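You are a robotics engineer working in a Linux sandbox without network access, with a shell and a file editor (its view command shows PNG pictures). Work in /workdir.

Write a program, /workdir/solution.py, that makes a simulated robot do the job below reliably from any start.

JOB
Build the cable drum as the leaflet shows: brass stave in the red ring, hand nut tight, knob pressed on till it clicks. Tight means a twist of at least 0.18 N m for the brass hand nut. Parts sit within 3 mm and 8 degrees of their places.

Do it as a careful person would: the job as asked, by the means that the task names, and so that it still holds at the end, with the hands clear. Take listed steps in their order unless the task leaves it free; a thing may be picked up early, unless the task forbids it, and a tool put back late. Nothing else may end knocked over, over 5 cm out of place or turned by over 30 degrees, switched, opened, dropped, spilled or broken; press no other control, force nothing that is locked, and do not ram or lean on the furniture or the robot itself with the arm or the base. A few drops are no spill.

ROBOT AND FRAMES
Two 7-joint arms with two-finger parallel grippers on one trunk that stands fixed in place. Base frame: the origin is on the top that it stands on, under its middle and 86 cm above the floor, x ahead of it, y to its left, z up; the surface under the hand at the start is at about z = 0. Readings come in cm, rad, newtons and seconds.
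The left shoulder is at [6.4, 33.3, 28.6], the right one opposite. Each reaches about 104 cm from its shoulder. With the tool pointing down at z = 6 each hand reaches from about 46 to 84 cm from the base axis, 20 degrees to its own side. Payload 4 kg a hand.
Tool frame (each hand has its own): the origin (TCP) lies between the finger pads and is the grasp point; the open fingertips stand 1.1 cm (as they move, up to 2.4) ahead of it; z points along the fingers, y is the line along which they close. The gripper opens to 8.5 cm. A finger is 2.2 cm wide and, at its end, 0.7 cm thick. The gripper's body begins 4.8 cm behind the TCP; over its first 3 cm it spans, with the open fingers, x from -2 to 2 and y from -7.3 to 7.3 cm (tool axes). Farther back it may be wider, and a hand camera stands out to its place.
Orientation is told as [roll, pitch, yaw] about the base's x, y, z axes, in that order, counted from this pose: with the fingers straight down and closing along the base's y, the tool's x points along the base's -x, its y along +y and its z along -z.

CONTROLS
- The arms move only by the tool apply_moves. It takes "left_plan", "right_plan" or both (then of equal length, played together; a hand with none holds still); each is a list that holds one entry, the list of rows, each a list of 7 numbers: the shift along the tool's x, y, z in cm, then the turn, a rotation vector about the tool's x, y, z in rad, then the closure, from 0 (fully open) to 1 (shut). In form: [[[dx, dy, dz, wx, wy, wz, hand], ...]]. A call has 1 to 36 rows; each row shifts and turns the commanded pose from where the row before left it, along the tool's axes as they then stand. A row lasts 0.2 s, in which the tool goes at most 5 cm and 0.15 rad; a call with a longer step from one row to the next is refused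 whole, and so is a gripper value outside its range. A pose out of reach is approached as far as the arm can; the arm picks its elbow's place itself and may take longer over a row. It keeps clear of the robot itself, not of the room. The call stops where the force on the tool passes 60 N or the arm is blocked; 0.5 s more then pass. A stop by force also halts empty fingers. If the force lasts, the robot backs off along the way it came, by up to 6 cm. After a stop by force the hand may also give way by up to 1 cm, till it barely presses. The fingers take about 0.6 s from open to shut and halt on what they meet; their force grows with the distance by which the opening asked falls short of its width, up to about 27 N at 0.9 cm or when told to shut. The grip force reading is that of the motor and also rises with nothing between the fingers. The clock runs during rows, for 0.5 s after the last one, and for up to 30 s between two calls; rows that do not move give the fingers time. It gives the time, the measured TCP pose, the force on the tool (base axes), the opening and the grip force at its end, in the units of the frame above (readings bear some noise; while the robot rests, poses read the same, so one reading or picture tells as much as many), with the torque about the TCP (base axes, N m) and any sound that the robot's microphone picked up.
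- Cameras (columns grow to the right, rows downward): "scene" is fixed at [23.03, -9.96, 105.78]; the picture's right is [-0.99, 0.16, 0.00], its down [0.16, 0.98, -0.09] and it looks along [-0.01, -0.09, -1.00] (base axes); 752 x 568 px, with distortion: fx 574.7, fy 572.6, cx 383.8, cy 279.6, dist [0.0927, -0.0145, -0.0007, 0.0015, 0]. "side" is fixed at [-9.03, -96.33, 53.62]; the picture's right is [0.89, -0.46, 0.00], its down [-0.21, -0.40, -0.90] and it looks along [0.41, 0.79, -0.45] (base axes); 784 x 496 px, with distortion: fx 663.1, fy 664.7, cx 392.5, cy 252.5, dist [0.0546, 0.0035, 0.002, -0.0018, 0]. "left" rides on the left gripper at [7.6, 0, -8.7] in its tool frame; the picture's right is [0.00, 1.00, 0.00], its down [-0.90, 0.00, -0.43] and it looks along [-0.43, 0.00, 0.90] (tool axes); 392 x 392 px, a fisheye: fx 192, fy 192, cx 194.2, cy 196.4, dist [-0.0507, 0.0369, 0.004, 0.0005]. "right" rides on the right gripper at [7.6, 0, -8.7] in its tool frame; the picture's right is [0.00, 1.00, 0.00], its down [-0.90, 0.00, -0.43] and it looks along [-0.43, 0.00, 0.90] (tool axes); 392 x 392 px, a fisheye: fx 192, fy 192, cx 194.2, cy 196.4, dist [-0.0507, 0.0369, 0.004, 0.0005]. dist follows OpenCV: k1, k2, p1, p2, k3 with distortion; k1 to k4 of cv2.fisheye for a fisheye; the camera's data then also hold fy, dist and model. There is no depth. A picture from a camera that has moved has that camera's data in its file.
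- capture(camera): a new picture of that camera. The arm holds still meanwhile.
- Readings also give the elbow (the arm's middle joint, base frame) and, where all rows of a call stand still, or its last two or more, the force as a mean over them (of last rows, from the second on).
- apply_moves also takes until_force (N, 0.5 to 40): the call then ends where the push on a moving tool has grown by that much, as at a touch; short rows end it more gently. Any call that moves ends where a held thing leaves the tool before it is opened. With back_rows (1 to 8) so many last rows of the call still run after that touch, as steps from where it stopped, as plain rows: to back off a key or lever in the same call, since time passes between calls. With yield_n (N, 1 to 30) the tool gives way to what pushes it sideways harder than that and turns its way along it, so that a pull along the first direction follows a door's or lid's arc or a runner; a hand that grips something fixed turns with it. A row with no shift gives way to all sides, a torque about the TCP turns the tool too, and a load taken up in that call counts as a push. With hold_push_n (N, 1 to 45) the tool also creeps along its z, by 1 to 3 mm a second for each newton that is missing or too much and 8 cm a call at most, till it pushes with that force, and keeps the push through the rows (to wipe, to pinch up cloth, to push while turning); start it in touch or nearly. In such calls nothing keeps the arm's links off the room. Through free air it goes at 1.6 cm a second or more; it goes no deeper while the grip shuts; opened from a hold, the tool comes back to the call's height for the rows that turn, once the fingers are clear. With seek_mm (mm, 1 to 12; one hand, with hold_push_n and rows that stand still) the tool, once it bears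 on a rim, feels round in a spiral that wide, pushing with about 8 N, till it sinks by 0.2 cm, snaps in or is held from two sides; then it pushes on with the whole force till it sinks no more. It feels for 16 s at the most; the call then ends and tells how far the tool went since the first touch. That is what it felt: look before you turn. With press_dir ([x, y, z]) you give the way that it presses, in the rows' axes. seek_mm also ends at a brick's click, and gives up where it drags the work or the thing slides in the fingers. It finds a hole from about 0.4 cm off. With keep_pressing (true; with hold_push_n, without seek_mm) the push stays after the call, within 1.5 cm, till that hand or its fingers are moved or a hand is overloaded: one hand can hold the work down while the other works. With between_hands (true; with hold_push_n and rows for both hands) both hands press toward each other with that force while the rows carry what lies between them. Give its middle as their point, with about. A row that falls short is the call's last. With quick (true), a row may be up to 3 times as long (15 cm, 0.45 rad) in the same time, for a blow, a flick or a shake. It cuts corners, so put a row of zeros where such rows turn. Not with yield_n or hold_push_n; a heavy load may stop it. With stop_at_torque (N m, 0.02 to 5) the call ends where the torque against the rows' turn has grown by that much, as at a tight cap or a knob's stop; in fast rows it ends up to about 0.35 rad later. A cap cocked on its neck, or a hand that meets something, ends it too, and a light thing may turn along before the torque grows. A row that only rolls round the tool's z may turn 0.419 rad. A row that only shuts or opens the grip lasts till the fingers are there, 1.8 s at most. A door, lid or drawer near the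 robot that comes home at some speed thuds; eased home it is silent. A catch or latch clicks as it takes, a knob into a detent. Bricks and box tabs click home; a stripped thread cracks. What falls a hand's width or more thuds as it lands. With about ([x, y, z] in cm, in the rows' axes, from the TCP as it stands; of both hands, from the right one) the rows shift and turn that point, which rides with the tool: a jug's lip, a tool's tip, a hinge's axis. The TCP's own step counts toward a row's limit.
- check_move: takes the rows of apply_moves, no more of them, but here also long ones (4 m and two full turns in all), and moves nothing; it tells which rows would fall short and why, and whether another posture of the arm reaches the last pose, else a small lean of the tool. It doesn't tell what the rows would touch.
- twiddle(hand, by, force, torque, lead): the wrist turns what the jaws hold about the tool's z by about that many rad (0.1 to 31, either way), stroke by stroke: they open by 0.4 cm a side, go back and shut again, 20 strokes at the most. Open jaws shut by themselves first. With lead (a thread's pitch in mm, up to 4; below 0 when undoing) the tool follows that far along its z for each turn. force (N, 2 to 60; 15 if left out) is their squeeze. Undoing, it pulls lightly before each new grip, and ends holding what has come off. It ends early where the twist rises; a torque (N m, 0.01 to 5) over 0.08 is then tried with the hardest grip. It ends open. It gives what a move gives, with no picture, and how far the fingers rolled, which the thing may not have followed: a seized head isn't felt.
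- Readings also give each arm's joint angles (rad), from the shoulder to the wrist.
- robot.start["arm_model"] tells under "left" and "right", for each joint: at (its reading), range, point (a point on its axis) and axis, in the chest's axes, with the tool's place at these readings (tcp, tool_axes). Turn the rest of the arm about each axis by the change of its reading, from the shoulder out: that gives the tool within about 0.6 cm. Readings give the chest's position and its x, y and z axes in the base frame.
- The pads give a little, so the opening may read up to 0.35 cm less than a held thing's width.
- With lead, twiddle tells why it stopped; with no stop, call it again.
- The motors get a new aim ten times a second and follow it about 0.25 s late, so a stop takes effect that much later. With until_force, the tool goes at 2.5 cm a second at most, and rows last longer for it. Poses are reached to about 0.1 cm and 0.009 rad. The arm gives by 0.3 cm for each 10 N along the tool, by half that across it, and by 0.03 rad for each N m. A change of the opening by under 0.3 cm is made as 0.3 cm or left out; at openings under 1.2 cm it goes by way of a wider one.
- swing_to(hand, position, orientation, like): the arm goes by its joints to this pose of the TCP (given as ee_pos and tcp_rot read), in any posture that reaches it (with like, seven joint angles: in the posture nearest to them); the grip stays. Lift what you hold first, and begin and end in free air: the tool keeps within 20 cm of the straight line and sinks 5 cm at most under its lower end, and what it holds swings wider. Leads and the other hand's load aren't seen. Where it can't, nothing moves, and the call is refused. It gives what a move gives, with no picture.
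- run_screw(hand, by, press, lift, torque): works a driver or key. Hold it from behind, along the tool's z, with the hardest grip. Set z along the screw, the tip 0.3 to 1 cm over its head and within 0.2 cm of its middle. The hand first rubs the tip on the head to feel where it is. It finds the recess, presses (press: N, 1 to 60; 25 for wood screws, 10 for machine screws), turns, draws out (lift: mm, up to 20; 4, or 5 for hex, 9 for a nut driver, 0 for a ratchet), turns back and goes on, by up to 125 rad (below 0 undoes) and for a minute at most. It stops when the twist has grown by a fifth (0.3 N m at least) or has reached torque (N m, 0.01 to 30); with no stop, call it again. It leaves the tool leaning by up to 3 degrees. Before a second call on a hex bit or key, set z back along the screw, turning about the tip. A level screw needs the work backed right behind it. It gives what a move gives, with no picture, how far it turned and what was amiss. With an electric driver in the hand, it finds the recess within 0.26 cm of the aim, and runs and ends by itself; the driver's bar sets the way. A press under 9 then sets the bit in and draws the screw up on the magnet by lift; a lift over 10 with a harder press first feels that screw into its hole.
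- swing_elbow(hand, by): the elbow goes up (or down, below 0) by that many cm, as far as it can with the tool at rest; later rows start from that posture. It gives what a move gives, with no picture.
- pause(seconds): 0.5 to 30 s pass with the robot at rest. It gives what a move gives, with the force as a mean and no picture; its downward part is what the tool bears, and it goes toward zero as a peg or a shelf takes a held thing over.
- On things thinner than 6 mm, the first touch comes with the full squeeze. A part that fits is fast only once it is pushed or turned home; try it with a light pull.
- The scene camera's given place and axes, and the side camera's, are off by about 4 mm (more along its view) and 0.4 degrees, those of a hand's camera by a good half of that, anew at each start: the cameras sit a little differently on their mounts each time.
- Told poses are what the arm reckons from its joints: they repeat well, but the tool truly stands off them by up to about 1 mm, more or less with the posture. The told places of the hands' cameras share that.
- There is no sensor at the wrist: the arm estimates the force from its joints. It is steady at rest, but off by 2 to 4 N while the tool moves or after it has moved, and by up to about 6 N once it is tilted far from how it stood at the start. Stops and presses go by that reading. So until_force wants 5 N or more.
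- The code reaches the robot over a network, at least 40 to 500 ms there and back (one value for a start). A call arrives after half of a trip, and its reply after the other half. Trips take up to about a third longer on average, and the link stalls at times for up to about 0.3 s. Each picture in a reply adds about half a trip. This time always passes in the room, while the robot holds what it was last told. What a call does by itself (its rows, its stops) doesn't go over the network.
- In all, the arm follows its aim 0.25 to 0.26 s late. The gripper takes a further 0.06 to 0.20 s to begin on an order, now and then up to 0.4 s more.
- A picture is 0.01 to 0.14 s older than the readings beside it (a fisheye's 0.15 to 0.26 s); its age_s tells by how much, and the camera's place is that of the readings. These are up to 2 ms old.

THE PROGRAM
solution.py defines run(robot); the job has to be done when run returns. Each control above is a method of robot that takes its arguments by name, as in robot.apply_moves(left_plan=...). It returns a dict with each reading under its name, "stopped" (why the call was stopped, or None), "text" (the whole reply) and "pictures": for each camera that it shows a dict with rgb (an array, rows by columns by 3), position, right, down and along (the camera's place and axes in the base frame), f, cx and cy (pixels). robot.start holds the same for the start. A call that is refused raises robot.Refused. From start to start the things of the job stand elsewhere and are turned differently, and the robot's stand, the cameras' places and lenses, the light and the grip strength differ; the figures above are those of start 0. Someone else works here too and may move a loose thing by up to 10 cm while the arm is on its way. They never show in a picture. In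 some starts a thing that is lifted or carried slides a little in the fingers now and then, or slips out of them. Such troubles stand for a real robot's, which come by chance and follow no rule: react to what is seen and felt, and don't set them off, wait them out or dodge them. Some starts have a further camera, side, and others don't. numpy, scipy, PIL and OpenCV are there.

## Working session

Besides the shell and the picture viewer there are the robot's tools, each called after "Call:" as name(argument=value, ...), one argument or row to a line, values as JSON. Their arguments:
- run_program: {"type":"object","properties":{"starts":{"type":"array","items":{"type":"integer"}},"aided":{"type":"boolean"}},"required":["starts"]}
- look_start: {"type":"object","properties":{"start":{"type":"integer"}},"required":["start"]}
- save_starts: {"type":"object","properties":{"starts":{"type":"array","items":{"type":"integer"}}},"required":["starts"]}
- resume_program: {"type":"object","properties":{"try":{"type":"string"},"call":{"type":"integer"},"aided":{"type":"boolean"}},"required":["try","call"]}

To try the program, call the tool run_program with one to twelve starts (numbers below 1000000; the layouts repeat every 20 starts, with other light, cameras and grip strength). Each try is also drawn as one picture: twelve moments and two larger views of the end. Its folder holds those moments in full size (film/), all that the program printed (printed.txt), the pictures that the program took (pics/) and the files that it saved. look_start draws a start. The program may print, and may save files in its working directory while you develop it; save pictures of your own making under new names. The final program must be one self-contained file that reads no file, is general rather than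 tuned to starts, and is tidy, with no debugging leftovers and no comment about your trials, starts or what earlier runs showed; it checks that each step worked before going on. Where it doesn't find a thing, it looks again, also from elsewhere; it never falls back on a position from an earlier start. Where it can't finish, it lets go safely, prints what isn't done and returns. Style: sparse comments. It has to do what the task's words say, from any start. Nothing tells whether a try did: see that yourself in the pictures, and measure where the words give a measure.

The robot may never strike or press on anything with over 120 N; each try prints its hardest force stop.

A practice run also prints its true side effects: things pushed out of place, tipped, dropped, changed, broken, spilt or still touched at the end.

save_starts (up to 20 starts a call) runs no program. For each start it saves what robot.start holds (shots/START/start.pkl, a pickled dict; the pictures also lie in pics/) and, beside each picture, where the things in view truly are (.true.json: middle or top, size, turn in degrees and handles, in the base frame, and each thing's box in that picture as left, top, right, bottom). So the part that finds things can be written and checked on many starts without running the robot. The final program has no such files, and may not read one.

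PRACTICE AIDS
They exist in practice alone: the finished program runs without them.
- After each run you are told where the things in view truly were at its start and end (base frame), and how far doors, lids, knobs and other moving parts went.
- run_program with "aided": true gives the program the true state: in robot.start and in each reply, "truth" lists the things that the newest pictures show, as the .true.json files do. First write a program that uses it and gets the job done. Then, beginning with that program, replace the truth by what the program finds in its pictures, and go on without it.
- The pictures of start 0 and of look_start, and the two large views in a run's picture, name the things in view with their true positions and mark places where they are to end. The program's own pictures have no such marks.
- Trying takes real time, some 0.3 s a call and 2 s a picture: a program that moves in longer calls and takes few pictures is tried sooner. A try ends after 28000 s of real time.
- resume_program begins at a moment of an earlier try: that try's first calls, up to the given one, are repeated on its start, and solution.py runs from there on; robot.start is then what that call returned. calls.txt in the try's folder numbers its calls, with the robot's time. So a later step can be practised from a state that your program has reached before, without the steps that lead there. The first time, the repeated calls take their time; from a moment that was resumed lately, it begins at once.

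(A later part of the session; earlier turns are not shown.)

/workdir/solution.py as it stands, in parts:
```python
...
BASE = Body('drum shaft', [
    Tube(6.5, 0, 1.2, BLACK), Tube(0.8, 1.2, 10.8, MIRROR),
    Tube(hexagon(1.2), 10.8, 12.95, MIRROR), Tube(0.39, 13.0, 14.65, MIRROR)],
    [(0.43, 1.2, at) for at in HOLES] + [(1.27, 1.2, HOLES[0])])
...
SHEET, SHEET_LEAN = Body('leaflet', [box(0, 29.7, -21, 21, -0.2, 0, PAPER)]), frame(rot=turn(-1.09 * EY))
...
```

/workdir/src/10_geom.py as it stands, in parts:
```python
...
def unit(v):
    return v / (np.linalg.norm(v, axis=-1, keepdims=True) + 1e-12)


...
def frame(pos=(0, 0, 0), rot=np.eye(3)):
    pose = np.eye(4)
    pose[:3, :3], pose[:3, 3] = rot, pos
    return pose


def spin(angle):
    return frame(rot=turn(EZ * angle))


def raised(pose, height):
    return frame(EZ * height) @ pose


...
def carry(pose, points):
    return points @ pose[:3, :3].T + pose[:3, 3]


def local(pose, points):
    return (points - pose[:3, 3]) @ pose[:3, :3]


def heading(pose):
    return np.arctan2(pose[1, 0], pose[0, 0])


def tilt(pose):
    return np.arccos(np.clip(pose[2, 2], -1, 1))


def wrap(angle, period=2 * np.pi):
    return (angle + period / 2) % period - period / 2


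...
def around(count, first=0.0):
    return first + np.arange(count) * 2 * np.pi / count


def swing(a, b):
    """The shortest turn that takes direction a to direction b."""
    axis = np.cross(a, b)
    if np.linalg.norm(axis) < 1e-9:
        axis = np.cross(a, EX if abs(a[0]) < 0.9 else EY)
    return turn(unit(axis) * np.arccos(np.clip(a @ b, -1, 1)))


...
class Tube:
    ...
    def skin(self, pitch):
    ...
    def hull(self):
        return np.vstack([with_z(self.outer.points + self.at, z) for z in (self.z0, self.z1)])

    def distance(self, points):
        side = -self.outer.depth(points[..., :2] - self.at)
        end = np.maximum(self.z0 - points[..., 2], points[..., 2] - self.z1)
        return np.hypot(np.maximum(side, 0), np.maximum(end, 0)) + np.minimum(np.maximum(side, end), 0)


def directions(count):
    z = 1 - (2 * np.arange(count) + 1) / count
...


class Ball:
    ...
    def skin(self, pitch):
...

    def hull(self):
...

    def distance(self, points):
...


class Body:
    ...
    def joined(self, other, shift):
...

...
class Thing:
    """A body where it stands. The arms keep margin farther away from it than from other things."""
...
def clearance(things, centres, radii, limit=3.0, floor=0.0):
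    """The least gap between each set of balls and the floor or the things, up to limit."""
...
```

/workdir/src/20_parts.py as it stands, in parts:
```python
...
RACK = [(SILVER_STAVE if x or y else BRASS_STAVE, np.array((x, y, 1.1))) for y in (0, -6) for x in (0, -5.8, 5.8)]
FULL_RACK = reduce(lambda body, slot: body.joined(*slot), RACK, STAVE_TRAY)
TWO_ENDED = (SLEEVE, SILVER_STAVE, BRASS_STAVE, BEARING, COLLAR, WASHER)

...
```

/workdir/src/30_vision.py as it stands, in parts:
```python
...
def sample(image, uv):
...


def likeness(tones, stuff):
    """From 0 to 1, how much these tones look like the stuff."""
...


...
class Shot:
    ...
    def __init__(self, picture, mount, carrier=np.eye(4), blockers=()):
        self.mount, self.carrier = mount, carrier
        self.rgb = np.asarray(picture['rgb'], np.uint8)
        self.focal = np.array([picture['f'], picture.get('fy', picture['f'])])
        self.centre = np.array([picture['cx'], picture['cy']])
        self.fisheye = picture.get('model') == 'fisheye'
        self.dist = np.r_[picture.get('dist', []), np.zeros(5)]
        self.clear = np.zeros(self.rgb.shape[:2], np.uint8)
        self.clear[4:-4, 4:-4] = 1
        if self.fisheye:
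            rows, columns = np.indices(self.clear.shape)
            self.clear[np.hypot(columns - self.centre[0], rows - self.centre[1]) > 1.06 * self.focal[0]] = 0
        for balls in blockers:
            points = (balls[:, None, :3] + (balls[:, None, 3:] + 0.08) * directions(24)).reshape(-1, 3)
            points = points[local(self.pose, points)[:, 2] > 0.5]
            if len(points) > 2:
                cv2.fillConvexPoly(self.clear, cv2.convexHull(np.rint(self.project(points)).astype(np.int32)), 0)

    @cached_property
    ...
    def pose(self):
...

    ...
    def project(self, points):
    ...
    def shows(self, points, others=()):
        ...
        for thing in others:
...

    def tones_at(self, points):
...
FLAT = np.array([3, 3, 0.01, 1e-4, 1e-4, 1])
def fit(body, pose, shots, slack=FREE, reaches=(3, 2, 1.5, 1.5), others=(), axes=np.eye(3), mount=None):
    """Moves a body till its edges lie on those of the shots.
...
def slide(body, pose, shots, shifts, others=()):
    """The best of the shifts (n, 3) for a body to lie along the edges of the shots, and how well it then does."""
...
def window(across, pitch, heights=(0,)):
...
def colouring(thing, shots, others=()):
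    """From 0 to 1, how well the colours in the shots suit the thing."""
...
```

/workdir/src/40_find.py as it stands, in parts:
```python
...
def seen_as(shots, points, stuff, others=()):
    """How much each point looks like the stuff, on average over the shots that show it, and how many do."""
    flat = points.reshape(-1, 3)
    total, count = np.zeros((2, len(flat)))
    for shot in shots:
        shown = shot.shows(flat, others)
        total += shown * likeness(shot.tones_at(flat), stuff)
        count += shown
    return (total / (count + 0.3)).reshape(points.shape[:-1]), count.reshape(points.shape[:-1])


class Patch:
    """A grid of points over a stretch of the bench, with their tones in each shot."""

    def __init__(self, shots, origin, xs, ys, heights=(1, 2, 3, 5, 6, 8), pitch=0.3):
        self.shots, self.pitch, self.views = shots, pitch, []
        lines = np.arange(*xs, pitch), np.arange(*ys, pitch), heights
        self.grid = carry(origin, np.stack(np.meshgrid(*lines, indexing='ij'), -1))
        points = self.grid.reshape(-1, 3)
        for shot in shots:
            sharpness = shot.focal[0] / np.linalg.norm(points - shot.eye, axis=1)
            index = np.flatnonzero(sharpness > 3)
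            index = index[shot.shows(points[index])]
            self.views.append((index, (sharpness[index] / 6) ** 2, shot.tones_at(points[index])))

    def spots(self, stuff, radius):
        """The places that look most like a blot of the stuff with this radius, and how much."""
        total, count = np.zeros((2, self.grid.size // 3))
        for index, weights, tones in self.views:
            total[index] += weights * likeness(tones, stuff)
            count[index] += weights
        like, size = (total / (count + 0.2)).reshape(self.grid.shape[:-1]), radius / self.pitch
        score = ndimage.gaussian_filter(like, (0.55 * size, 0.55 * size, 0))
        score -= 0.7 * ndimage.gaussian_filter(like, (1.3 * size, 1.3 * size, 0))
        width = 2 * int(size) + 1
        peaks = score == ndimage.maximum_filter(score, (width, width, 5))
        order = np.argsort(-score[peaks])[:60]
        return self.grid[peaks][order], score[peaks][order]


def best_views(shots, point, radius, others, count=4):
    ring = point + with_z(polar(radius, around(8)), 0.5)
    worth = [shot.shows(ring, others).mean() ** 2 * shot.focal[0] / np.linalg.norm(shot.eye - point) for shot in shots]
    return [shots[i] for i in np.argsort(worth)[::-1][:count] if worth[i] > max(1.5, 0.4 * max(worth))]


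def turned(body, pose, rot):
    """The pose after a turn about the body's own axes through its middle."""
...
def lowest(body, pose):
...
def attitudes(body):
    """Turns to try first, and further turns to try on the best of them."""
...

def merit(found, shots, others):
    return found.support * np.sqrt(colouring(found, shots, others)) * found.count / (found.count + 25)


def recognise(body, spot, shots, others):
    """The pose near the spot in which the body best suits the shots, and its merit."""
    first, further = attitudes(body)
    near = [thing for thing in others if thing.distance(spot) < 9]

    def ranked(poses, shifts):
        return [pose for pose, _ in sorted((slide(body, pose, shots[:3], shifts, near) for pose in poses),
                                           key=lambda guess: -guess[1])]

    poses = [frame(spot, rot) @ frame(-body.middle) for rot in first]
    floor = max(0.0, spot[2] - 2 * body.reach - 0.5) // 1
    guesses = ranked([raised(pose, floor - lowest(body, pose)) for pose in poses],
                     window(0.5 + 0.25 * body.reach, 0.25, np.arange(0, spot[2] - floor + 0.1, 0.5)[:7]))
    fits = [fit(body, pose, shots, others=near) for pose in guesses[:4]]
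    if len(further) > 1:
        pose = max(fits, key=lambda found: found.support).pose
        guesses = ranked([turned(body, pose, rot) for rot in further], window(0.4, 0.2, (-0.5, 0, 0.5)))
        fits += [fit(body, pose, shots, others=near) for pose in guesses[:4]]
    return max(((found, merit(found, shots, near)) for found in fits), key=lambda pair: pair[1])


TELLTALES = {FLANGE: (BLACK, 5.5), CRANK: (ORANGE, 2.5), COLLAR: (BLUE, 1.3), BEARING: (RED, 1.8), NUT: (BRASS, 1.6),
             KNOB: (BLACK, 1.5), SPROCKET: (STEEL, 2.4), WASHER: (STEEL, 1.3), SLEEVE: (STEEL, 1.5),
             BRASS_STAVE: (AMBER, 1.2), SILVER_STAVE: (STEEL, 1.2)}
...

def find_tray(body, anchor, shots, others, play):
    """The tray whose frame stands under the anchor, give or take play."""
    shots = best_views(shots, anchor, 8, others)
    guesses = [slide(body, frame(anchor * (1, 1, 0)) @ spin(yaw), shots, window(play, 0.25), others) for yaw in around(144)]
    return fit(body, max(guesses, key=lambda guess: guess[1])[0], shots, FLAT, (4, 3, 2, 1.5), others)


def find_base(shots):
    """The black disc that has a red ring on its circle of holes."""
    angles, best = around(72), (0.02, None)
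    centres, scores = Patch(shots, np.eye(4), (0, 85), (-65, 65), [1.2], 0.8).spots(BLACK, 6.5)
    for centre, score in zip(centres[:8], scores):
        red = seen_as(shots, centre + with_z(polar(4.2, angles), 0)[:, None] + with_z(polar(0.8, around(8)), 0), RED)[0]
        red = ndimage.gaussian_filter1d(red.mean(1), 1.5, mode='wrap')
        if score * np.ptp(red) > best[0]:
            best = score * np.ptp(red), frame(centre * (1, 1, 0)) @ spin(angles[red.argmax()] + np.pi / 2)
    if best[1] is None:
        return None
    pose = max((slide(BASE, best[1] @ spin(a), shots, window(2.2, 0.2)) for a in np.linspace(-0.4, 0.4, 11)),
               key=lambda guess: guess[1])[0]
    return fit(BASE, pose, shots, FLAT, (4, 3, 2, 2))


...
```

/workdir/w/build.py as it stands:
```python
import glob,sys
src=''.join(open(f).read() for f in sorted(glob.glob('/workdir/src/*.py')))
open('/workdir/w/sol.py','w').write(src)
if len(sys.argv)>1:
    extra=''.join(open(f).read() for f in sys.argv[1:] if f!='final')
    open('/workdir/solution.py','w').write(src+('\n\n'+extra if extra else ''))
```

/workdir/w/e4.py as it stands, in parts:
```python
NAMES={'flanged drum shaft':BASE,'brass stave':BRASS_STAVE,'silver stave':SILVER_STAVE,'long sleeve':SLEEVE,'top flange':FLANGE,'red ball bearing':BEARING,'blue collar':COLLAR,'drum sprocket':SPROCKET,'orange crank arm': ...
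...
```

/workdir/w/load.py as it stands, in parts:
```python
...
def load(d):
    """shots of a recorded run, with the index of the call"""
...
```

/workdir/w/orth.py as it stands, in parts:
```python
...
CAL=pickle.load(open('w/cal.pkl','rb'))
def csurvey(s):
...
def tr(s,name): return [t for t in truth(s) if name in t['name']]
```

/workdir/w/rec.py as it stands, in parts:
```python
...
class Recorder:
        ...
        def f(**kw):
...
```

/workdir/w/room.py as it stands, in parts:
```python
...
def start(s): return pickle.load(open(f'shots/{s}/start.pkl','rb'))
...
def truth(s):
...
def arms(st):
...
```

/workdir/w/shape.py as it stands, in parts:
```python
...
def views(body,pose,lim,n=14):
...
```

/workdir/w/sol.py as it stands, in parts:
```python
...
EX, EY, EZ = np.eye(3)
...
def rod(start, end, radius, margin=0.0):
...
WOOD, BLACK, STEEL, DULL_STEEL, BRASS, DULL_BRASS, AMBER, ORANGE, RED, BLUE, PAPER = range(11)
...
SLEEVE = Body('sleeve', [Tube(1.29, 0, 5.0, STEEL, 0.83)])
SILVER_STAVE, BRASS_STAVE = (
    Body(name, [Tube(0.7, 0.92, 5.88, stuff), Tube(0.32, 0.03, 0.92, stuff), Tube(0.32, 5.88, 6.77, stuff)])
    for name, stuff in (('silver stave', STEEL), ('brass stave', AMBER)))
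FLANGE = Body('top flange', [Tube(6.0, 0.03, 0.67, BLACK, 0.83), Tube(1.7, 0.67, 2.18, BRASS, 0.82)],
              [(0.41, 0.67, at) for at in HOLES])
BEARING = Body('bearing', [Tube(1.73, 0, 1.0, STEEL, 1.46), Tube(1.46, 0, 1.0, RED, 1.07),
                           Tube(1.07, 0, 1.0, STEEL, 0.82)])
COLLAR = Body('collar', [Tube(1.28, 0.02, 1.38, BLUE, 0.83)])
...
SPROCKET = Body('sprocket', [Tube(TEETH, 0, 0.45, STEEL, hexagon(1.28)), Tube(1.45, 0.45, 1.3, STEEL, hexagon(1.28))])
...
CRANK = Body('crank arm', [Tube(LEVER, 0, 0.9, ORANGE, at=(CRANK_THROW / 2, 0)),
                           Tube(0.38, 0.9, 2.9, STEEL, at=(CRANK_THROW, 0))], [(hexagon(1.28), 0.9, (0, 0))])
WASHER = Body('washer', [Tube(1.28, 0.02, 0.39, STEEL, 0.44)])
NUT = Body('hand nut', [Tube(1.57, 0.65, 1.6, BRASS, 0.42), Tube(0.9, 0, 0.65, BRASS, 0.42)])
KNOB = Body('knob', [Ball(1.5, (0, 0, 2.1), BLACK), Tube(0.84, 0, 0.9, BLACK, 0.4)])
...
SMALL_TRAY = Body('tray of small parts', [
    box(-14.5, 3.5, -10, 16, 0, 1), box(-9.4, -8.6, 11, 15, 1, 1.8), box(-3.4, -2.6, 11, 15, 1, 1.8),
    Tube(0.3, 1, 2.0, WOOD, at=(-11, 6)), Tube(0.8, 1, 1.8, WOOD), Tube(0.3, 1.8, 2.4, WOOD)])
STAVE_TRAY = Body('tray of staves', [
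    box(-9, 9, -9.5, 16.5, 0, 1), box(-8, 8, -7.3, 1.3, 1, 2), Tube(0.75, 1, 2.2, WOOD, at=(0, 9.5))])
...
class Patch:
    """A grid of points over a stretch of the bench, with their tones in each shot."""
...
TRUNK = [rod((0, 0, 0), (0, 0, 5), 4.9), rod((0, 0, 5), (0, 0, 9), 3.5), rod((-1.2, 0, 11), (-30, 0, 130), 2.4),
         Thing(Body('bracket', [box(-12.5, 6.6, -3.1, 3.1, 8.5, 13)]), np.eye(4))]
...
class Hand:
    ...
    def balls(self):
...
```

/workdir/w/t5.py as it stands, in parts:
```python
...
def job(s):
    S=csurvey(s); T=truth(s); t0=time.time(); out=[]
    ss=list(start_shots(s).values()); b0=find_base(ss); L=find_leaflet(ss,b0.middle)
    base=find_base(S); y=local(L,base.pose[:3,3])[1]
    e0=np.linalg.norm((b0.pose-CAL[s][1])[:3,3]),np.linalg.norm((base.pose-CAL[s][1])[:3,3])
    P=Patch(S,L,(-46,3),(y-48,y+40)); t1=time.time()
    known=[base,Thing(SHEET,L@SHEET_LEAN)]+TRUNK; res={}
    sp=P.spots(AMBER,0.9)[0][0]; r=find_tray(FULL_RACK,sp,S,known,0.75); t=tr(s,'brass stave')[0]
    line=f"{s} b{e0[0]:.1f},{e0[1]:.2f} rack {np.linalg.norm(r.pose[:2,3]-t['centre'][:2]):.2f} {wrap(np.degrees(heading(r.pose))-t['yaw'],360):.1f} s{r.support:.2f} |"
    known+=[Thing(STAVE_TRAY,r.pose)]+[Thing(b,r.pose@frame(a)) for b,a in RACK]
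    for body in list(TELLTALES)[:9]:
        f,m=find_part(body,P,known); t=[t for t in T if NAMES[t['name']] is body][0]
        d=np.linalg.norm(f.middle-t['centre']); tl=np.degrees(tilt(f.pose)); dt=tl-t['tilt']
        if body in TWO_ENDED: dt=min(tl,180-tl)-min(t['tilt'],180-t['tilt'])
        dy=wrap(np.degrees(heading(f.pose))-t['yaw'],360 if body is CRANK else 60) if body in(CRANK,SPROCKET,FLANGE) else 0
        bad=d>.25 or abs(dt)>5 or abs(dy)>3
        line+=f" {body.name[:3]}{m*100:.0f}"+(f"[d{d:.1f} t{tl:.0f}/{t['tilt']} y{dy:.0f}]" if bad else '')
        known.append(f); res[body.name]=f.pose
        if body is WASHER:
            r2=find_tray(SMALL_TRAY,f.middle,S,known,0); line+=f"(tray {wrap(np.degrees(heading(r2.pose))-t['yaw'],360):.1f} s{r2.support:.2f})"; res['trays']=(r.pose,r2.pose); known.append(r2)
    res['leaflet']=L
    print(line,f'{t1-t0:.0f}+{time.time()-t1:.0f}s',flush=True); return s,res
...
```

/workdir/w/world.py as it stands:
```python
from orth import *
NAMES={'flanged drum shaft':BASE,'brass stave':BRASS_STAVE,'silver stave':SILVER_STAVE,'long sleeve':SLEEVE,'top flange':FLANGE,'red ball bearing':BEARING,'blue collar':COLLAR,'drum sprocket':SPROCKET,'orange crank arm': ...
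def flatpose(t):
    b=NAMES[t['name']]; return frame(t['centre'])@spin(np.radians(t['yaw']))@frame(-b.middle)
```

View /workdir/w/m.png

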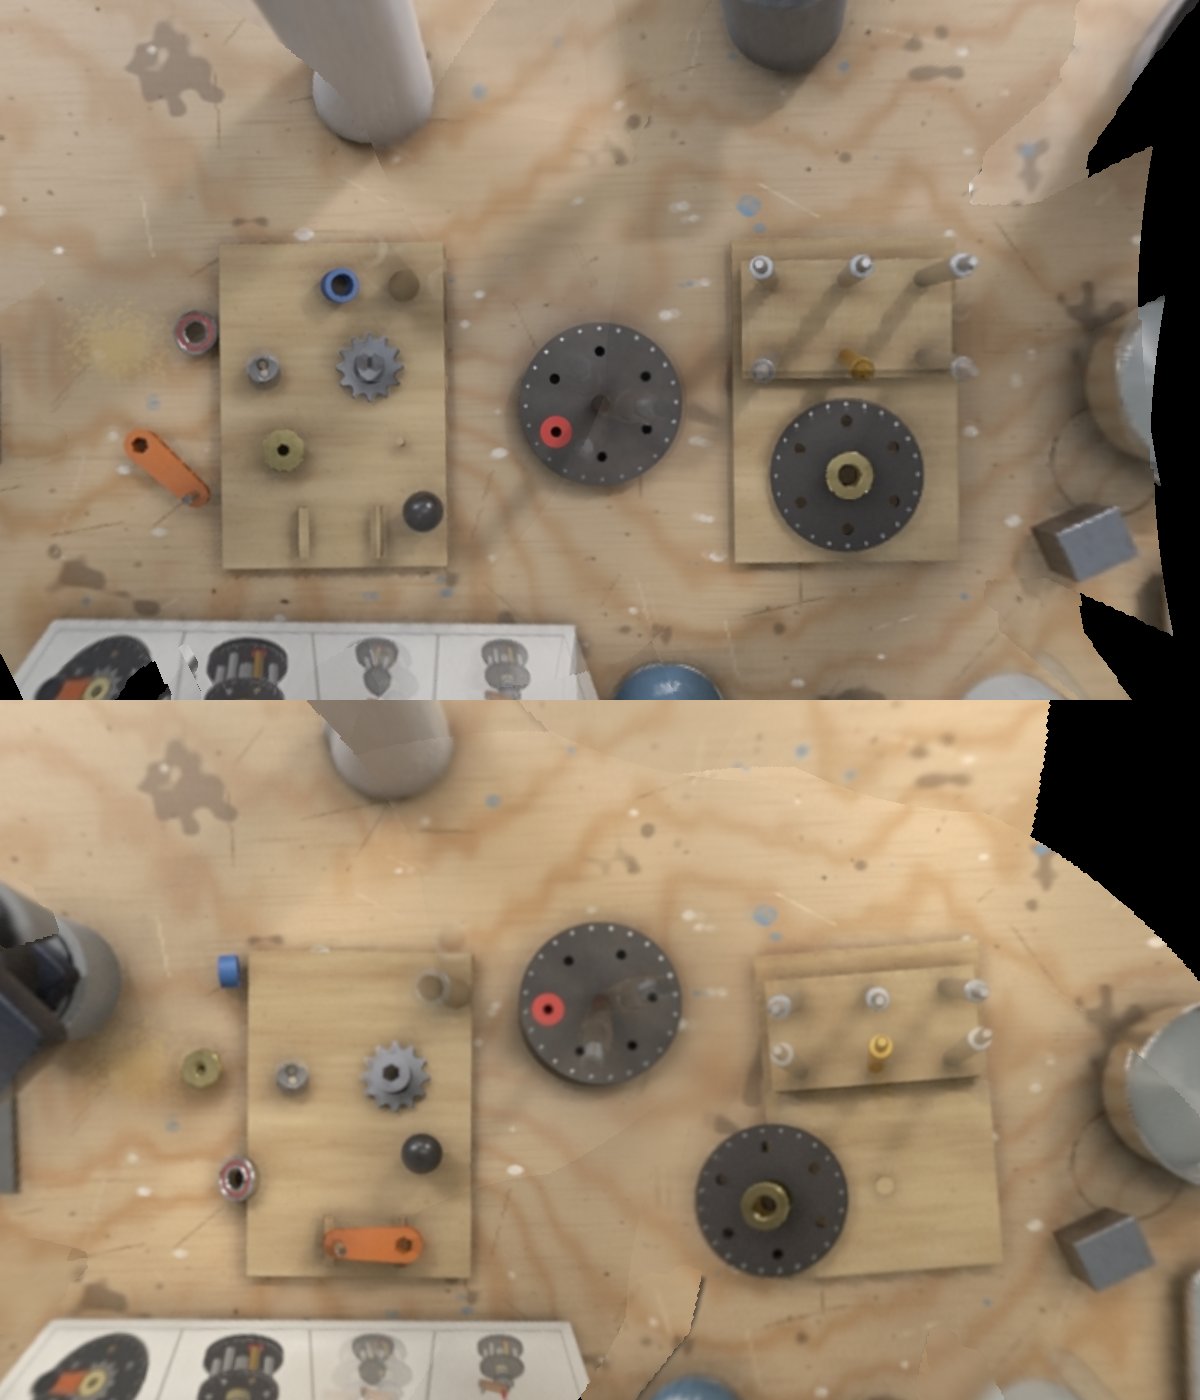

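```bash
cd /workdir && python3 - <<'E'
p='src/30_vision.py'; s=open(p).read()
s=s.replace('''            points = (balls[:, None, :3] + (balls[:, None, 3:] + 0.08) * directions(24)).reshape(-1, 3)
            points = points[local(self.pose, points)[:, 2] > 0.5]
            if len(points) > 2:
                cv2.fillConvexPoly(self.clear, cv2.convexHull(np.rint(self.project(points)).astype(np.int32)), 0)
''','''            self.blank(self.clear, (balls[:, None, :3] + (balls[:, None, 3:] + 0.08) * directions(24)).reshape(-1, 3))

    def blank(self, mask, points):
        points = points[local(self.pose, points)[:, 2] > 0.5]
        if len(points) > 2:
            cv2.fillConvexPoly(mask, cv2.convexHull(np.rint(self.project(points)).astype(np.int32)), 0)

    def without(self, things):
        """The mask of the pixels that show none of the things."""
        mask = self.clear.copy()
        for thing in things:
            for solid in thing.body.solids:
                self.blank(mask, carry(thing.pose, solid.hull()))
        return cv2.erode(mask, None)
''')
open(p,'w').write(s)
p='src/40_find.py'; s=open(p).read()
a=s.index("class Patch"); b=s.index("def best_views")
s=s[:a]+'''class Patch:
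    """A grid of points over a stretch of the bench, with their tones in each shot."""

    def __init__(self, shots, origin, xs, ys, heights=(1, 2, 3, 5, 6, 8), pitch=0.3):
        self.shots, self.pitch, self.views = shots, pitch, []
        lines = np.arange(*xs, pitch), np.arange(*ys, pitch), heights
        self.grid = carry(origin, np.stack(np.meshgrid(*lines, indexing='ij'), -1))
        points = self.grid.reshape(-1, 3)
        for shot in shots:
            sharpness = shot.focal[0] / np.linalg.norm(points - shot.eye, axis=1)
            index = np.flatnonzero(sharpness > 3)
            uv = shot.project(points[index]).astype(np.float32)
            self.views.append((index, uv, (sharpness[index] / 6) ** 2, sample(shot.tones, uv)))

    def spots(self, stuff, radius, top=9.0, others=()):
        """The places up to top that look most like a blot of the stuff with this radius, and how much."""
        total, count, full = np.zeros((3, self.grid.size // 3))
        for shot, (index, uv, weights, tones) in zip(self.shots, self.views):
            free = sample(shot.without(others), uv) > 0
            total[index] += weights * free * likeness(tones, stuff)
            count[index] += weights * np.where(free, 1, 0.3)
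        like, size = (total / (count + 0.5)).reshape(self.grid.shape[:-1]), radius / self.pitch
        score = ndimage.gaussian_filter(like, (0.55 * size, 0.55 * size, 0))
        score -= 0.8 * ndimage.gaussian_filter(like, (1.3 * size, 1.3 * size, 0))
        score[self.grid[..., 2] > top] = -1
        width = 2 * int(size) + 1
        peaks = score == ndimage.maximum_filter(score, (width, width, 5))
        order = np.argsort(-score[peaks])[:40]
        return self.grid[peaks][order], score[peaks][order]


'''.replace("total, count, full = np.zeros((3,","total, count = np.zeros((2,")+s[b:]
a=s.index("def merit"); b=s.index("def recognise")
s=s[:a]+'''def merit(found, shots, others):
    """From 0 to 1, how well edges and colours bear out a fit."""
    lines = max(slide(found.body, found.pose, shots, np.zeros((1, 3)), others)[1], 0)
    return np.sqrt(found.support * lines * colouring(found, shots, others))


def likelihood(found, others):
    """From 0 to 1, how well a pose suits a thing at rest: on something and in nothing."""
    points = carry(found.pose, found.body.hull)
    gap = clearance(others, points, np.zeros(len(points)))
    return np.exp(-(max(abs(gap) - 0.25, 0) / 0.6) ** 2)


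'''+s[b:]
s=s.replace("merit(found, shots, near)) for found in fits)","merit(found, shots, near) * likelihood(found, near)) for found in fits)")
a=s.index("TELLTALES"); b=s.index("def find_tray")
s=s[:a]+'''TELLTALES = {  # the stuff, radius and greatest height of the blot by which a part is noticed
    FLANGE: (BLACK, 5.5, 2), CRANK: (ORANGE, 2.5, 3), COLLAR: (BLUE, 1.3, 3), BEARING: (RED, 1.8, 3),
    NUT: (BRASS, 1.6, 3), KNOB: (BLACK, 1.5, 3), SPROCKET: (STEEL, 2.4, 3), WASHER: (STEEL, 1.3, 3),
    SLEEVE: (STEEL, 1.5, 6), BRASS_STAVE: (AMBER, 1.2, 3), SILVER_STAVE: (STEEL, 1.2, 3)}


def find_part(body, patch, others):
    """The part and its merit, wherever on the patch it lies free of the other things."""
    masked = [thing for thing in others if thing.body not in (SMALL_TRAY, STAVE_TRAY)]
    best = None, 0.0
    for spot in patch.spots(*TELLTALES[body], masked)[0][:6]:
        shots = best_views(patch.shots, spot, TELLTALES[body][1], others)
        if len(shots) > 1:
            best = max(best, recognise(body, spot, shots, others), key=lambda pair: pair[1])
        if best[1] > 0.4:
            break
    return best


'''+s[b:]
open(p,'w').write(s)
p='w/t5.py'; s=open(p).read()
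s=s.replace("(-46,3),(y-48,y+40)","(-40,2),(y-43,y+33)").replace("+TRUNK;","+TRUNK+[rod(A.points[0]*(1,1,0),A.points[0]*(1,1,0)+22*EZ,5.0) for A in arms(start(s)).values()];")
s=s.replace("known.append(f); res","known.append(f); res").replace("        d=np.linalg.norm(f.middle","        d=np.linalg.norm(f.middle").replace("f,m=find_part(body,P,known); t=[t for t in T if NAMES[t['name']] is body][0]","f,m=find_part(body,P,known); t=[t for t in T if NAMES[t['name']] is body][0]\n        if f is None: line+=f' {body.name[:3]} NONE'; continue")
s=s.replace("known.append(r2)","known.append(r2)").replace('''line=f"{s} b{e0[0]:.1f},{e0[1]:.2f} rack {np.linalg.norm(r.pose[:2,3]-t['centre'][:2]):.2f} {wrap(np.degrees(heading(r.pose))-t['yaw'],360):.1f} s{r.support:.2f} |"''','line=f"{s}"')
open(p,'w').write(s)
E
python3 w/build.py; export OMP_NUM_THREADS=1 OPENBLAS_NUM_THREADS=1; timeout 570 python3 w/t5.py
```

```text
0 top68 cra54 col10 bea42 han12 kno24[d0.2 t17/0 y0] spr36[d0.9 t179/0 y-30] was30[d39.9 t46/0 y0](tray -90.1 s0.25) sle19[d1.0 t24/0 y0] 2+14s
1 top53 cra38[d0.3 t10/0 y0] col44 bea37 han11[d60.4 t112/0 y0] kno23[d0.3 t17/0 y0] spr19[d33.9 t36/0 y-26] was29[d30.2 t38/0 y0](tray -176.4 s0.17) sle34 2+20s
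2 top63 cra43[d0.6 t21/0 y0] col23[d45.5 t39/0 y0] bea35[d0.2 t14/0 y0] han42 kno27[d10.1 t58/0 y0] spr34 was24[d31.0 t46/0 y0](tray -155.2 s0.18) sle50 2+15s
3 top3[d46.5 t168/0 y1] cra18[d0.1 t5/0 y1] col48 bea45 han14 kno49[d0.2 t93/104 y0] spr15[d26.0 t20/0 y8] was46(tray -0.0 s0.69) sle51 2+18s
4 top64 cra22[d0.7 t5/0 y5] col11 bea44 han39 kno47 spr17[d0.3 t27/0 y13] was25[d9.3 t66/0 y0](tray 9.7 s0.23) sle32[d31.4 t46/0 y0] 2+18s
5 top67 cra46[d0.5 t20/7 y-0] col59 bea47 han19[d0.1 t8/0 y0] kno46 spr20[d0.4 t26/0 y-14] was34[d35.0 t93/0 y0](tray -117.7 s0.24) sle37[d33.1 t56/0 y0] 2+13s
6 top62 cra16[d0.6 t26/0 y-2] col16 bea46 han16[d0.1 t7/0 y0] kno32[d0.3 t17/0 y0] spr18[d0.4 t28/0 y17] was28[d31.2 t51/0 y0](tray 101.8 s0.22) sle26[d0.7 t15/0 y0] 2+20s
7 top63 cra17 col50 bea38[d21.1 t64/0 y0] han41 kno38[d0.3 t101/104 y0] spr20[d0.1 t6/0 y4] was36[d17.7 t68/0 y0](tray 0.1 s0.25) sle21[d2.0 t67/90 y0] 2+20s
8 top61 cra49[d1.5 t163/0 y3] col11 bea30[d0.2 t9/0 y0] han48 kno24[d0.2 t24/0 y0] spr15[d0.2 t11/0 y6] was30[d31.4 t79/0 y0](tray -175.8 s0.28) sle31[d0.8 t19/0 y0] 2+15s
9 top59 cra53 col50 bea40[d0.2 t18/0 y0] han19[d0.2 t9/0 y0] kno25[d12.5 t16/0 y0] spr44 was33[d39.2 t37/0 y0](tray 102.0 s0.21) sle34[d40.7 t59/0 y0] 2+13s
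10 top61 cra57 col29[d48.8 t53/0 y0] bea38[d0.1 t17/0 y0] han48 kno37[d0.2 t53/0 y0] spr34[d53.1 t154/0 y20] was29[d19.4 t74/0 y0](tray 45.9 s0.18) sle43 2+15s
11 top63 cra7[d0.3 t9/0 y-1] col50 bea38[d29.5 t60/0 y0] han34 kno18[d0.2 t24/0 y0] spr33[d0.9 t179/0 y30] was35[d20.9 t68/0 y0](tray -56.7 s0.16) sle48 2+22s
12 top64 cra55 col54 bea43 han19[d0.3 t17/0 y0] kno26[d6.3 t14/0 y0] spr43 was38[d25.1 t56/0 y0](tray -142.1 s0.20) sle39 2+16s
13 top63 cra13[d0.5 t13/0 y1] col64 bea43[d0.2 t16/0 y0] han15 kno40 spr17[d0.4 t28/0 y14] was30[d26.1 t47/0 y0](tray -179.4 s0.22) sle49 2+17s
14 top57 cra14[d0.5 t24/0 y-1] col16[d0.1 t6/0 y0] bea36 han32 kno19[d0.2 t24/0 y0] spr13[d0.4 t28/0 y16] was34[d32.7 t71/0 y0](tray -85.4 s0.18) sle28[d0.8 t17/0 y0] 2+20s
15 top58 cra7[d0.5 t20/0 y0] col37 bea31[d0.2 t36/28 y0] han34 kno19[d0.2 t27/0 y0] spr17[d0.5 t26/0 y15] was26[d29.3 t19/0 y0](tray 72.0 s0.21) sle26[d0.5 t12/0 y0] 2+21s
16 top53 cra57 col40[d0.4 t28/0 y0] bea41 han43 kno48 spr15[d0.3 t30/0 y12] was21[d16.1 t68/0 y0](tray 141.8 s0.11) sle57 2+11s
18 top63 cra43[d0.4 t13/0 y-0] col11 bea35[d0.1 t17/0 y0] han52[d0.1 t9/0 y0] kno26[d10.4 t10/0 y0] spr46[d0.0 t1/0 y30] was37[d19.6 t90/0 y0](tray 52.9 s0.19) sle25[d0.3 t87/90 y0] 2+16s
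17 top57 cra29[d1.2 t128/0 y-180] col11 bea38 han16 kno22[d6.7 t60/0 y0] spr41[d0.1 t0/0 y30] was30[d31.9 t89/0 y0](tray -43.2 s0.26) sle46 2+20s
19 top67 cra25[d0.2 t5/0 y1] col53 bea43 han47 kno41[d0.2 t86/104 y0] spr13[d0.2 t27/0 y14] was50(tray -0.2 s0.63) sle50 2+13s
```

```bash
cd /workdir && python3 - <<'E'
import sys; sys.path.insert(0,'/workdir/w')
from world import *
A=[];B=[]
for s in range(20):
    S=csurvey(s); w=tr(s,'washer')[0]; P=frame(np.array(w['centre'])*(1,1,0))@spin(np.radians(w['yaw']))
    rs=np.random.default_rng(0); pin=carry(P,np.c_[rs.uniform(-14,3,300),rs.uniform(-9,15,300),np.ones(300)]); pout=carry(P,np.c_[rs.uniform(-14,3,300),rs.uniform(-16,-12,300),np.zeros(300)])
    a=[];b=[]
    for v in best_views(S,P[:3,3],8,[]): a.append(v.tones_at(pin)[v.shows(pin)]); b.append(v.tones_at(pout)[v.shows(pout)])
    a=np.vstack(a);b=np.vstack(b); A.append(a);B.append(b)
    if s%3==0: print(s,np.percentile(a[:,1:],[25,50,75],axis=0).T.round(2).ravel(),np.percentile(b[:,1:],[25,50,75],axis=0).T.round(2).ravel())
print(np.percentile(np.vstack(A),[15,50,85],axis=0).T.round(2),np.percentile(np.vstack(B),[15,50,85],axis=0).T.round(2))
E
```

```text
0 [0.16 0.16 0.17 0.26 0.27 0.28] [0.14 0.16 0.17 0.19 0.21 0.22]
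3 [0.13 0.13 0.15 0.24 0.25 0.27] [0.11 0.12 0.13 0.17 0.18 0.19]
6 [0.16 0.17 0.18 0.26 0.28 0.29] [0.15 0.16 0.17 0.19 0.21 0.23]
9 [0.16 0.16 0.17 0.26 0.27 0.29] [0.16 0.16 0.17 0.19 0.2  0.21]
12 [0.15 0.16 0.17 0.26 0.28 0.29] [0.15 0.15 0.16 0.2  0.21 0.22]
15 [0.16 0.17 0.18 0.26 0.28 0.29] [0.14 0.15 0.16 0.2  0.22 0.23]
18 [0.16 0.16 0.17 0.26 0.27 0.29] [0.15 0.16 0.17 0.19 0.2  0.22]
[[-0.25 -0.02  0.08]
 [ 0.15  0.16  0.18]
 [ 0.25  0.27  0.3 ]] [[0.05 0.2  0.26]
 [0.14 0.16 0.17]
 [0.18 0.21 0.23]]
```

```bash
cd /workdir && cat > w/t6.py <<'E'
from world import *
from multiprocessing import Pool
R=pickle.load(open('w/found.pkl','rb'))
def job(s):
    S=csurvey(s); T=truth(s); L=R[s]['leaflet']; base=Thing(BASE,CAL[s][1]); y=local(L,base.pose[:3,3])[1]
    P=Patch(S,L,(-40,2),(y-43,y+33))
    fixed=[base,Thing(SHEET,L@SHEET_LEAN)]+TRUNK+[rod(A.points[0]*(1,1,0),A.points[0]*(1,1,0)+22*EZ,5.0) for A in arms(start(s)).values()]
    fixed+=[Thing(NAMES[t['name']],flatpose(t)) for t in T if 'stave' in t['name'] or 'top fl' in t['name']]
    line=f'{s:2}'
    for body in list(TELLTALES)[1:9]:
        t=[t for t in T if NAMES[t['name']] is body][0]
        sp,sc=P.spots(*TELLTALES[body],fixed); d=np.linalg.norm((sp-t['centre'])[:,:2],axis=1); k=int(np.argmax(d<1.6)) if (d<1.6).any() else -1
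        line+=f" {body.name[:3]} {k:2} {d[k]:.1f} {sc[k]*100:2.0f}/{sc[0 if k else 1]*100:2.0f}|"
    return line
with Pool(2) as p: print('\n'.join(p.map(job,range(20),1)))
E
export OMP_NUM_THREADS=1 OPENBLAS_NUM_THREADS=1; python3 w/t6.py
```

```text
 0 cra  0 0.4 28/ 0| col  0 0.3 22/ 2| bea  0 0.3 11/ 2| han  0 0.1 24/ 5| kno  0 0.4 32/18| spr  0 0.3 22/16| was  0 0.1 30/20| sle  4 0.3 14/27|
 1 cra  0 0.3 29/ 0| col  0 0.7 23/ 4| bea  0 0.3 10/ 2| han  0 0.4 16/ 4| kno  0 0.1 31/16| spr  1 0.2 25/26| was  1 0.1 25/34| sle  0 0.4 33/23|
 2 cra  0 0.1 30/ 0| col  0 0.4 24/10| bea  0 0.2 11/ 2| han  0 0.3 22/ 4| kno  0 0.2 30/26| spr  1 0.3 20/26| was  2 0.1 23/35| sle  0 0.3 34/23|
 3 cra  0 0.1 28/ 0| col  0 0.4 18/13| bea  0 0.6  7/ 2| han  0 0.4 24/ 8| kno  0 0.2 23/13| spr  1 0.2 16/24| was  1 0.3 26/27| sle  0 1.0 27/24|
 4 cra  0 0.8 18/ 0| col  0 0.1 21/ 2| bea  0 0.1  8/ 2| han  0 0.2 21/ 4| kno  0 0.2 29/18| spr  0 0.5 22/15| was  0 0.2 27/26| sle  4 0.2 18/25|
 5 cra  0 0.5 34/ 0| col  0 0.6 20/ 2| bea  0 0.3 11/ 2| han  0 0.2 22/ 4| kno  1 0.5 17/18| spr  0 0.4 28/13| was  1 0.0 24/26| sle  2 0.1 17/27|
 6 cra  0 0.7 29/ 0| col  0 0.2 22/ 1| bea  0 0.6 11/ 2| han  0 0.4 23/ 4| kno  0 0.1 32/20| spr  0 0.0 27/14| was  0 0.2 25/25| sle  2 0.1 18/26|
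 7 cra  0 0.2 33/ 0| col  0 0.9 19/ 2| bea  0 0.5  7/ 2| han  0 0.8 22/ 5| kno -1 25.3  0/23| spr  0 0.1 26/24| was  0 0.2 32/32| sle  0 1.0 30/29|
 8 cra  0 0.3 30/ 0| col  0 0.2 20/ 1| bea  0 0.2 14/ 2| han  0 0.7 28/ 5| kno  0 0.4 30/23| spr  0 0.2 31/17| was  0 0.3 30/28| sle  3 0.3 16/29|
 9 cra  0 0.3 31/ 0| col  0 0.4 17/ 7| bea  0 0.1 11/ 2| han  0 0.2 28/ 4| kno  0 0.2 29/22| spr  0 0.3 26/13| was  0 0.1 25/24| sle  3 0.1 19/25|
10 cra  0 0.4 32/ 0| col  0 0.2 20/13| bea  0 0.4 11/ 2| han  0 0.2 25/ 4| kno  0 0.3 24/20| spr  0 0.1 27/24| was  2 0.2 27/29| sle  0 1.0 29/25|
11 cra  0 0.5 27/ 0| col  0 0.6 22/ 2| bea  0 0.1 14/ 2| han  0 0.5  6/ 4| kno  0 0.4 29/13| spr  0 0.4 25/25| was  1 0.3 31/32| sle  0 1.1 32/29|
12 cra  0 0.9 28/ 0| col  0 0.2 24/ 2| bea  0 0.2  8/ 2| han  0 0.1 19/ 7| kno  0 0.3 31/20| spr  0 0.1 27/24| was  1 0.2 27/33| sle  0 0.9 32/25|
13 cra  0 0.3 34/ 0| col  2 0.7 17/19| bea  0 0.4 12/ 2| han  0 0.4 25/ 4| kno  0 0.6 21/17| spr  1 0.1 25/26| was  1 0.1 25/36| sle  0 0.5 35/25|
14 cra  0 0.3 33/ 0| col  0 0.2 25/ 2| bea  0 0.9 10/ 2| han  0 0.5 21/ 5| kno  0 0.1 28/19| spr  0 0.2 24/14| was  0 0.2 27/21| sle  2 0.1 19/25|
15 cra  0 0.3 31/ 0| col  0 0.2 18/ 2| bea  0 0.6  8/ 2| han  0 0.6 21/ 5| kno  0 0.1 31/20| spr  0 0.2 25/15| was  0 0.3 29/22| sle  4 0.3 19/26|
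16 cra  0 0.8 33/ 0| col  0 0.7 23/ 1| bea  0 0.3 10/ 2| han  0 0.3 32/ 4| kno  0 0.2 27/17| spr  0 0.4 24/16| was  0 0.1 29/21| sle  3 0.4 17/27|
17 cra  0 0.3 31/ 0| col  0 0.2 27/ 2| bea  0 0.2 11/ 2| han  0 0.1 29/ 5| kno  0 0.2 28/20| spr  0 0.2 26/24| was  2 0.3 26/32| sle  0 0.6 31/26|
18 cra  0 0.2 32/ 0| col  0 0.2 20/ 1| bea  0 0.2 13/ 2| han  0 0.2 30/ 5| kno  0 0.1 29/22| spr  0 0.2 28/27| was  2 0.1 23/37| sle  0 0.5 35/26|
19 cra  0 0.6 28/ 0| col  0 0.2 21/ 2| bea  0 0.2 13/ 2| han  0 0.4 28/ 4| kno  0 0.1 25/20| spr  1 0.3 25/26| was  1 0.2 26/35| sle  0 0.3 34/24|
```

```bash
cd /workdir && python3 - <<'E'
p='src/40_find.py'; s=open(p).read()
a=s.index("def merit"); b=s.index("TELLTALES")
s=s[:a]+'''def merit(found, shots, others):
    """From 0 to 1, how well edges and colours bear out a fit, and how well it rests on something and in nothing."""
    lines = max(slide(found.body, found.pose, shots, np.zeros((1, 3)), others)[1], 0)
    points = carry(found.pose, found.body.skin[0])
    gap = clearance(others, points, np.zeros(len(points)))
    return np.sqrt(found.support * lines * colouring(found, shots, others)) / (1 + (gap / 0.7) ** 4)


LEVELS = np.array([0, 1, 1.2, 1.8, 2, 6.9])
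STEADY_TILTS = {KNOB: (0, 104), NUT: (0, 90, 180), SPROCKET: (0, 180), CRANK: (0,), FLANGE: (0,)}


def settle(body, pose, shots, others):
    """The fit and its merit, lying steadily on a level face unless the shots speak against that."""
    fits = [(fit(body, pose, shots, others=others), 0.88)]
    pose = fits[0][0].pose
    steady = min(np.radians(STEADY_TILTS.get(body, (0, 90, 180))), key=lambda angle: abs(angle - tilt(pose)))
    if abs(steady - tilt(pose)) < 0.35:
        axis = np.r_[unit(pose[:2, 2]) * np.sin(steady), np.cos(steady)]
        pose = turned(body, pose, swing(EZ, axis @ pose[:3, :3]))
        gaps = LEVELS - lowest(body, pose)
        fits += [(fit(body, raised(pose, gap), shots, FLAT, others=others), 1.0) for gap in sorted(gaps, key=abs)[:2]]
    return max(((found, weight * merit(found, shots, others)) for found, weight in fits), key=lambda pair: pair[1])


def recognise(body, spot, shots, others):
    """The fit near the spot in which the body best suits the shots, and its merit."""
    first, further = attitudes(body)
    near = [thing for thing in others if thing.distance(spot) < 9]

    def best_of(poses, shifts):
        guesses = sorted((slide(body, pose, shots[:3], shifts, near) for pose in poses), key=lambda guess: -guess[1])
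        return [settle(body, pose, shots, near) for pose, _ in guesses[:3]]

    poses = [frame(spot, rot) @ frame(-body.middle) for rot in first]
    floor = max(0.0, spot[2] - 2 * body.reach - 0.5) // 1
    fits = best_of([raised(pose, floor - lowest(body, pose)) for pose in poses],
                   window(0.6 + 0.25 * body.reach, 0.25, np.arange(0, spot[2] - floor + 0.6, 0.5)[:7]))
    if len(further) > 1:
        pose = max(fits, key=lambda pair: pair[1])[0].pose
        fits += best_of([turned(body, pose, rot) for rot in further], window(0.4, 0.2, (-0.5, 0, 0.5)))
    return max(fits, key=lambda pair: pair[1])


'''+s[b:]
a=s.index("def find_tray"); b=s.index("def find_base")
s=s[:a]+'''def find_tray(body, spots, shots, others):
    """The tray whose frame stands under one of the spots, with what belongs on it."""
    for spot in spots:
        views = best_views(shots, spot, 8, others)
        guesses = [slide(body, frame(spot * (1, 1, 0)) @ spin(yaw), views[:3], window(0.75, 0.25), others)
                   for yaw in around(120)]
        found = fit(body, max(guesses, key=lambda guess: guess[1])[0], views, FLAT, (4, 3, 2, 1.5), others)
        if found.support > 0.36:
            return found
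    return None


'''+s[b:]
open(p,'w').write(s)
p='src/20_parts.py'; s=open(p).read()
s=s.replace("TWO_ENDED =","FULL_POST = SMALL_TRAY.joined(WASHER, 1.8 * EZ)\nTWO_ENDED =")
open(p,'w').write(s)
E
cat > w/t5.py <<'E'
from world import *
import time,os
from multiprocessing import Pool
R=pickle.load(open('w/found.pkl','rb'))
def job(s):
    S=csurvey(s); T=truth(s); t0=time.time(); L=R[s]['leaflet']; base=Thing(BASE,CAL[s][1]); y=local(L,base.pose[:3,3])[1]
    P=Patch(S,L,(-40,2),(y-43,y+33)); t1=time.time()
    known=[base,Thing(SHEET,L@SHEET_LEAN)]+TRUNK+[rod(A.points[0]*(1,1,0),A.points[0]*(1,1,0)+22*EZ,5.0) for A in arms(start(s)).values()]; res={'leaflet':L}
    r=find_tray(FULL_RACK,P.spots(AMBER,1.2,3,known)[0][:3],S,known)
    known+=[Thing(STAVE_TRAY,r.pose)]+[Thing(b,r.pose@frame(a)) for b,a in RACK]
    r2=find_tray(FULL_POST,P.spots(STEEL,1.3,3,known)[0][:8],S,known); t=tr(s,'washer')[0]
    line=f"{s} {r.support:.2f} {r2.support:.2f} {np.linalg.norm(r2.pose[:2,3]-t['centre'][:2]):.2f} {wrap(np.degrees(heading(r2.pose))-t['yaw'],360):.1f} {time.time()-t1:.0f}s"
    known+=[Thing(SMALL_TRAY,r2.pose),Thing(WASHER,raised(r2.pose,1.8))]; res['trays']=(r.pose,r2.pose); res['washer']=raised(r2.pose,1.8)
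    for body in (FLANGE,CRANK,COLLAR,BEARING,NUT,SPROCKET,KNOB,SLEEVE):
        f,m=find_part(body,P,known); t=[t for t in T if NAMES[t['name']] is body][0]
        if f is None: line+=f' {body.name[:3]} NONE'; continue
        d=np.linalg.norm(f.middle-t['centre']); tl=np.degrees(tilt(f.pose)); dt=tl-t['tilt']
        if body in TWO_ENDED: dt=min(tl,180-tl)-min(t['tilt'],180-t['tilt'])
        dy=wrap(np.degrees(heading(f.pose))-t['yaw'],360 if body is CRANK else 60) if body in(CRANK,SPROCKET,FLANGE) else 0
        bad=d>.2 or abs(dt)>4 or abs(dy)>3
        line+=f" {body.name[:3]}{m*100:.0f}"+(f"[d{d:.1f} t{tl:.0f}/{t['tilt']} y{dy:.0f}]" if bad else '')
        known.append(f); res[body.name]=f.pose
    print(line,f'{time.time()-t1:.0f}s',flush=True); return s,res
if __name__=='__main__':
    ss=eval(sys.argv[1]) if len(sys.argv)>1 else range(20)
    with Pool(2) as p: R.update(p.map(job,ss,1))
    pickle.dump(R,open('w/found.pkl','wb'))
E
python3 w/build.py; export OMP_NUM_THREADS=1 OPENBLAS_NUM_THREADS=1; timeout 570 python3 w/t5.py
```

```text
0 0.55 0.62 0.02 0.1 3s top67 cra53 col55 bea41 han42 spr40 kno39[d0.2 t25/0 y0] sle62 16s
1 0.47 0.51 0.10 0.2 5s top52 cra52 col39 bea36 han38 spr34 kno37 sle34 28s
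2 0.50 0.56 0.07 0.3 5s top58 cra55 col57 bea51 han40 spr34[d0.1 t0/0 y-30] kno34[d0.2 t34/0 y0] sle50 19s
3 0.62 0.64 0.08 -0.0 5s top4[d62.3 t0/0 y-23] cra47 col8[d16.1 t0/0 y0] bea39 han46 spr35 kno46 sle51 25s
4 0.56 0.62 0.05 -0.2 4s top65 cra40 col59 bea38 han39 spr38 kno46 sle59 29s
5 0.60 0.61 0.07 -0.6 5s top66 cra48 col58 bea46 han43 spr42 kno44 sle61 13s
7 0.58 0.61 0.04 0.1 4s top63 cra48 col44 bea47 han40 spr41 kno22[d31.2 t41/104 y0] sle31 17s
6 0.50 0.48 0.03 -0.2 3s top60 cra33[d0.5 t29/0 y-4] col57 bea46 han34 spr40 kno46 sle56 20s
9 0.49 0.61 0.07 -0.2 3s top52 cra54 col44 bea53 han44 spr42 kno43 sle59 12s
8 0.56 0.57 0.09 -0.0 4s top62 cra14[d1.9 t0/0 y-35] col53 bea43 han42 spr44 kno39[d0.2 t24/0 y0] sle57 21s
10 0.56 0.60 0.04 -0.1 6s top60 cra56 col60 bea53 han46 spr41 kno37 sle43 17s
11 0.61 0.54 0.05 0.0 5s top65 cra53[d0.2 t0/0 y-1] col49 bea48 han29 spr38 kno47 sle53 20s
12 0.56 0.55 0.07 -0.0 5s top64 cra48[d0.2 t31/29 y-1] col47 bea39[d35.2 t48/35 y0] han31 spr41 kno42 sle23 21s
13 0.58 0.54 0.02 -0.1 5s top55 cra54 col64 bea53 han50 spr43 kno35 sle49 17s
14 0.46 0.41 0.05 0.2 2s top56 cra21[d0.6 t126/0 y-18] col53 bea36 han28[d0.1 t35/39 y0] spr32[d0.1 t0/0 y-30] kno35 sle49 27s
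15 0.53 0.46 0.12 0.0 4s top59 cra52 col37 bea29 han33 spr34 kno43 sle59 23s
16 0.53 0.55 0.06 0.0 4s top47 cra50[d0.2 t9/8 y1] col54 bea36 han41[d0.2 t0/0 y0] spr35 kno42 sle49 18s
17 0.55 0.49 0.03 -0.1 6s top50 cra53 col55 bea37 han42 spr38 kno40 sle44 21s
18 0.54 0.61 0.02 -0.2 6s top63 cra56 col60 bea52 han50 spr41 kno41 sle42 14s
19 0.58 0.62 0.06 -0.1 5s top68 cra49 col47 bea41 han45 spr36 kno37 sle50 21s
```

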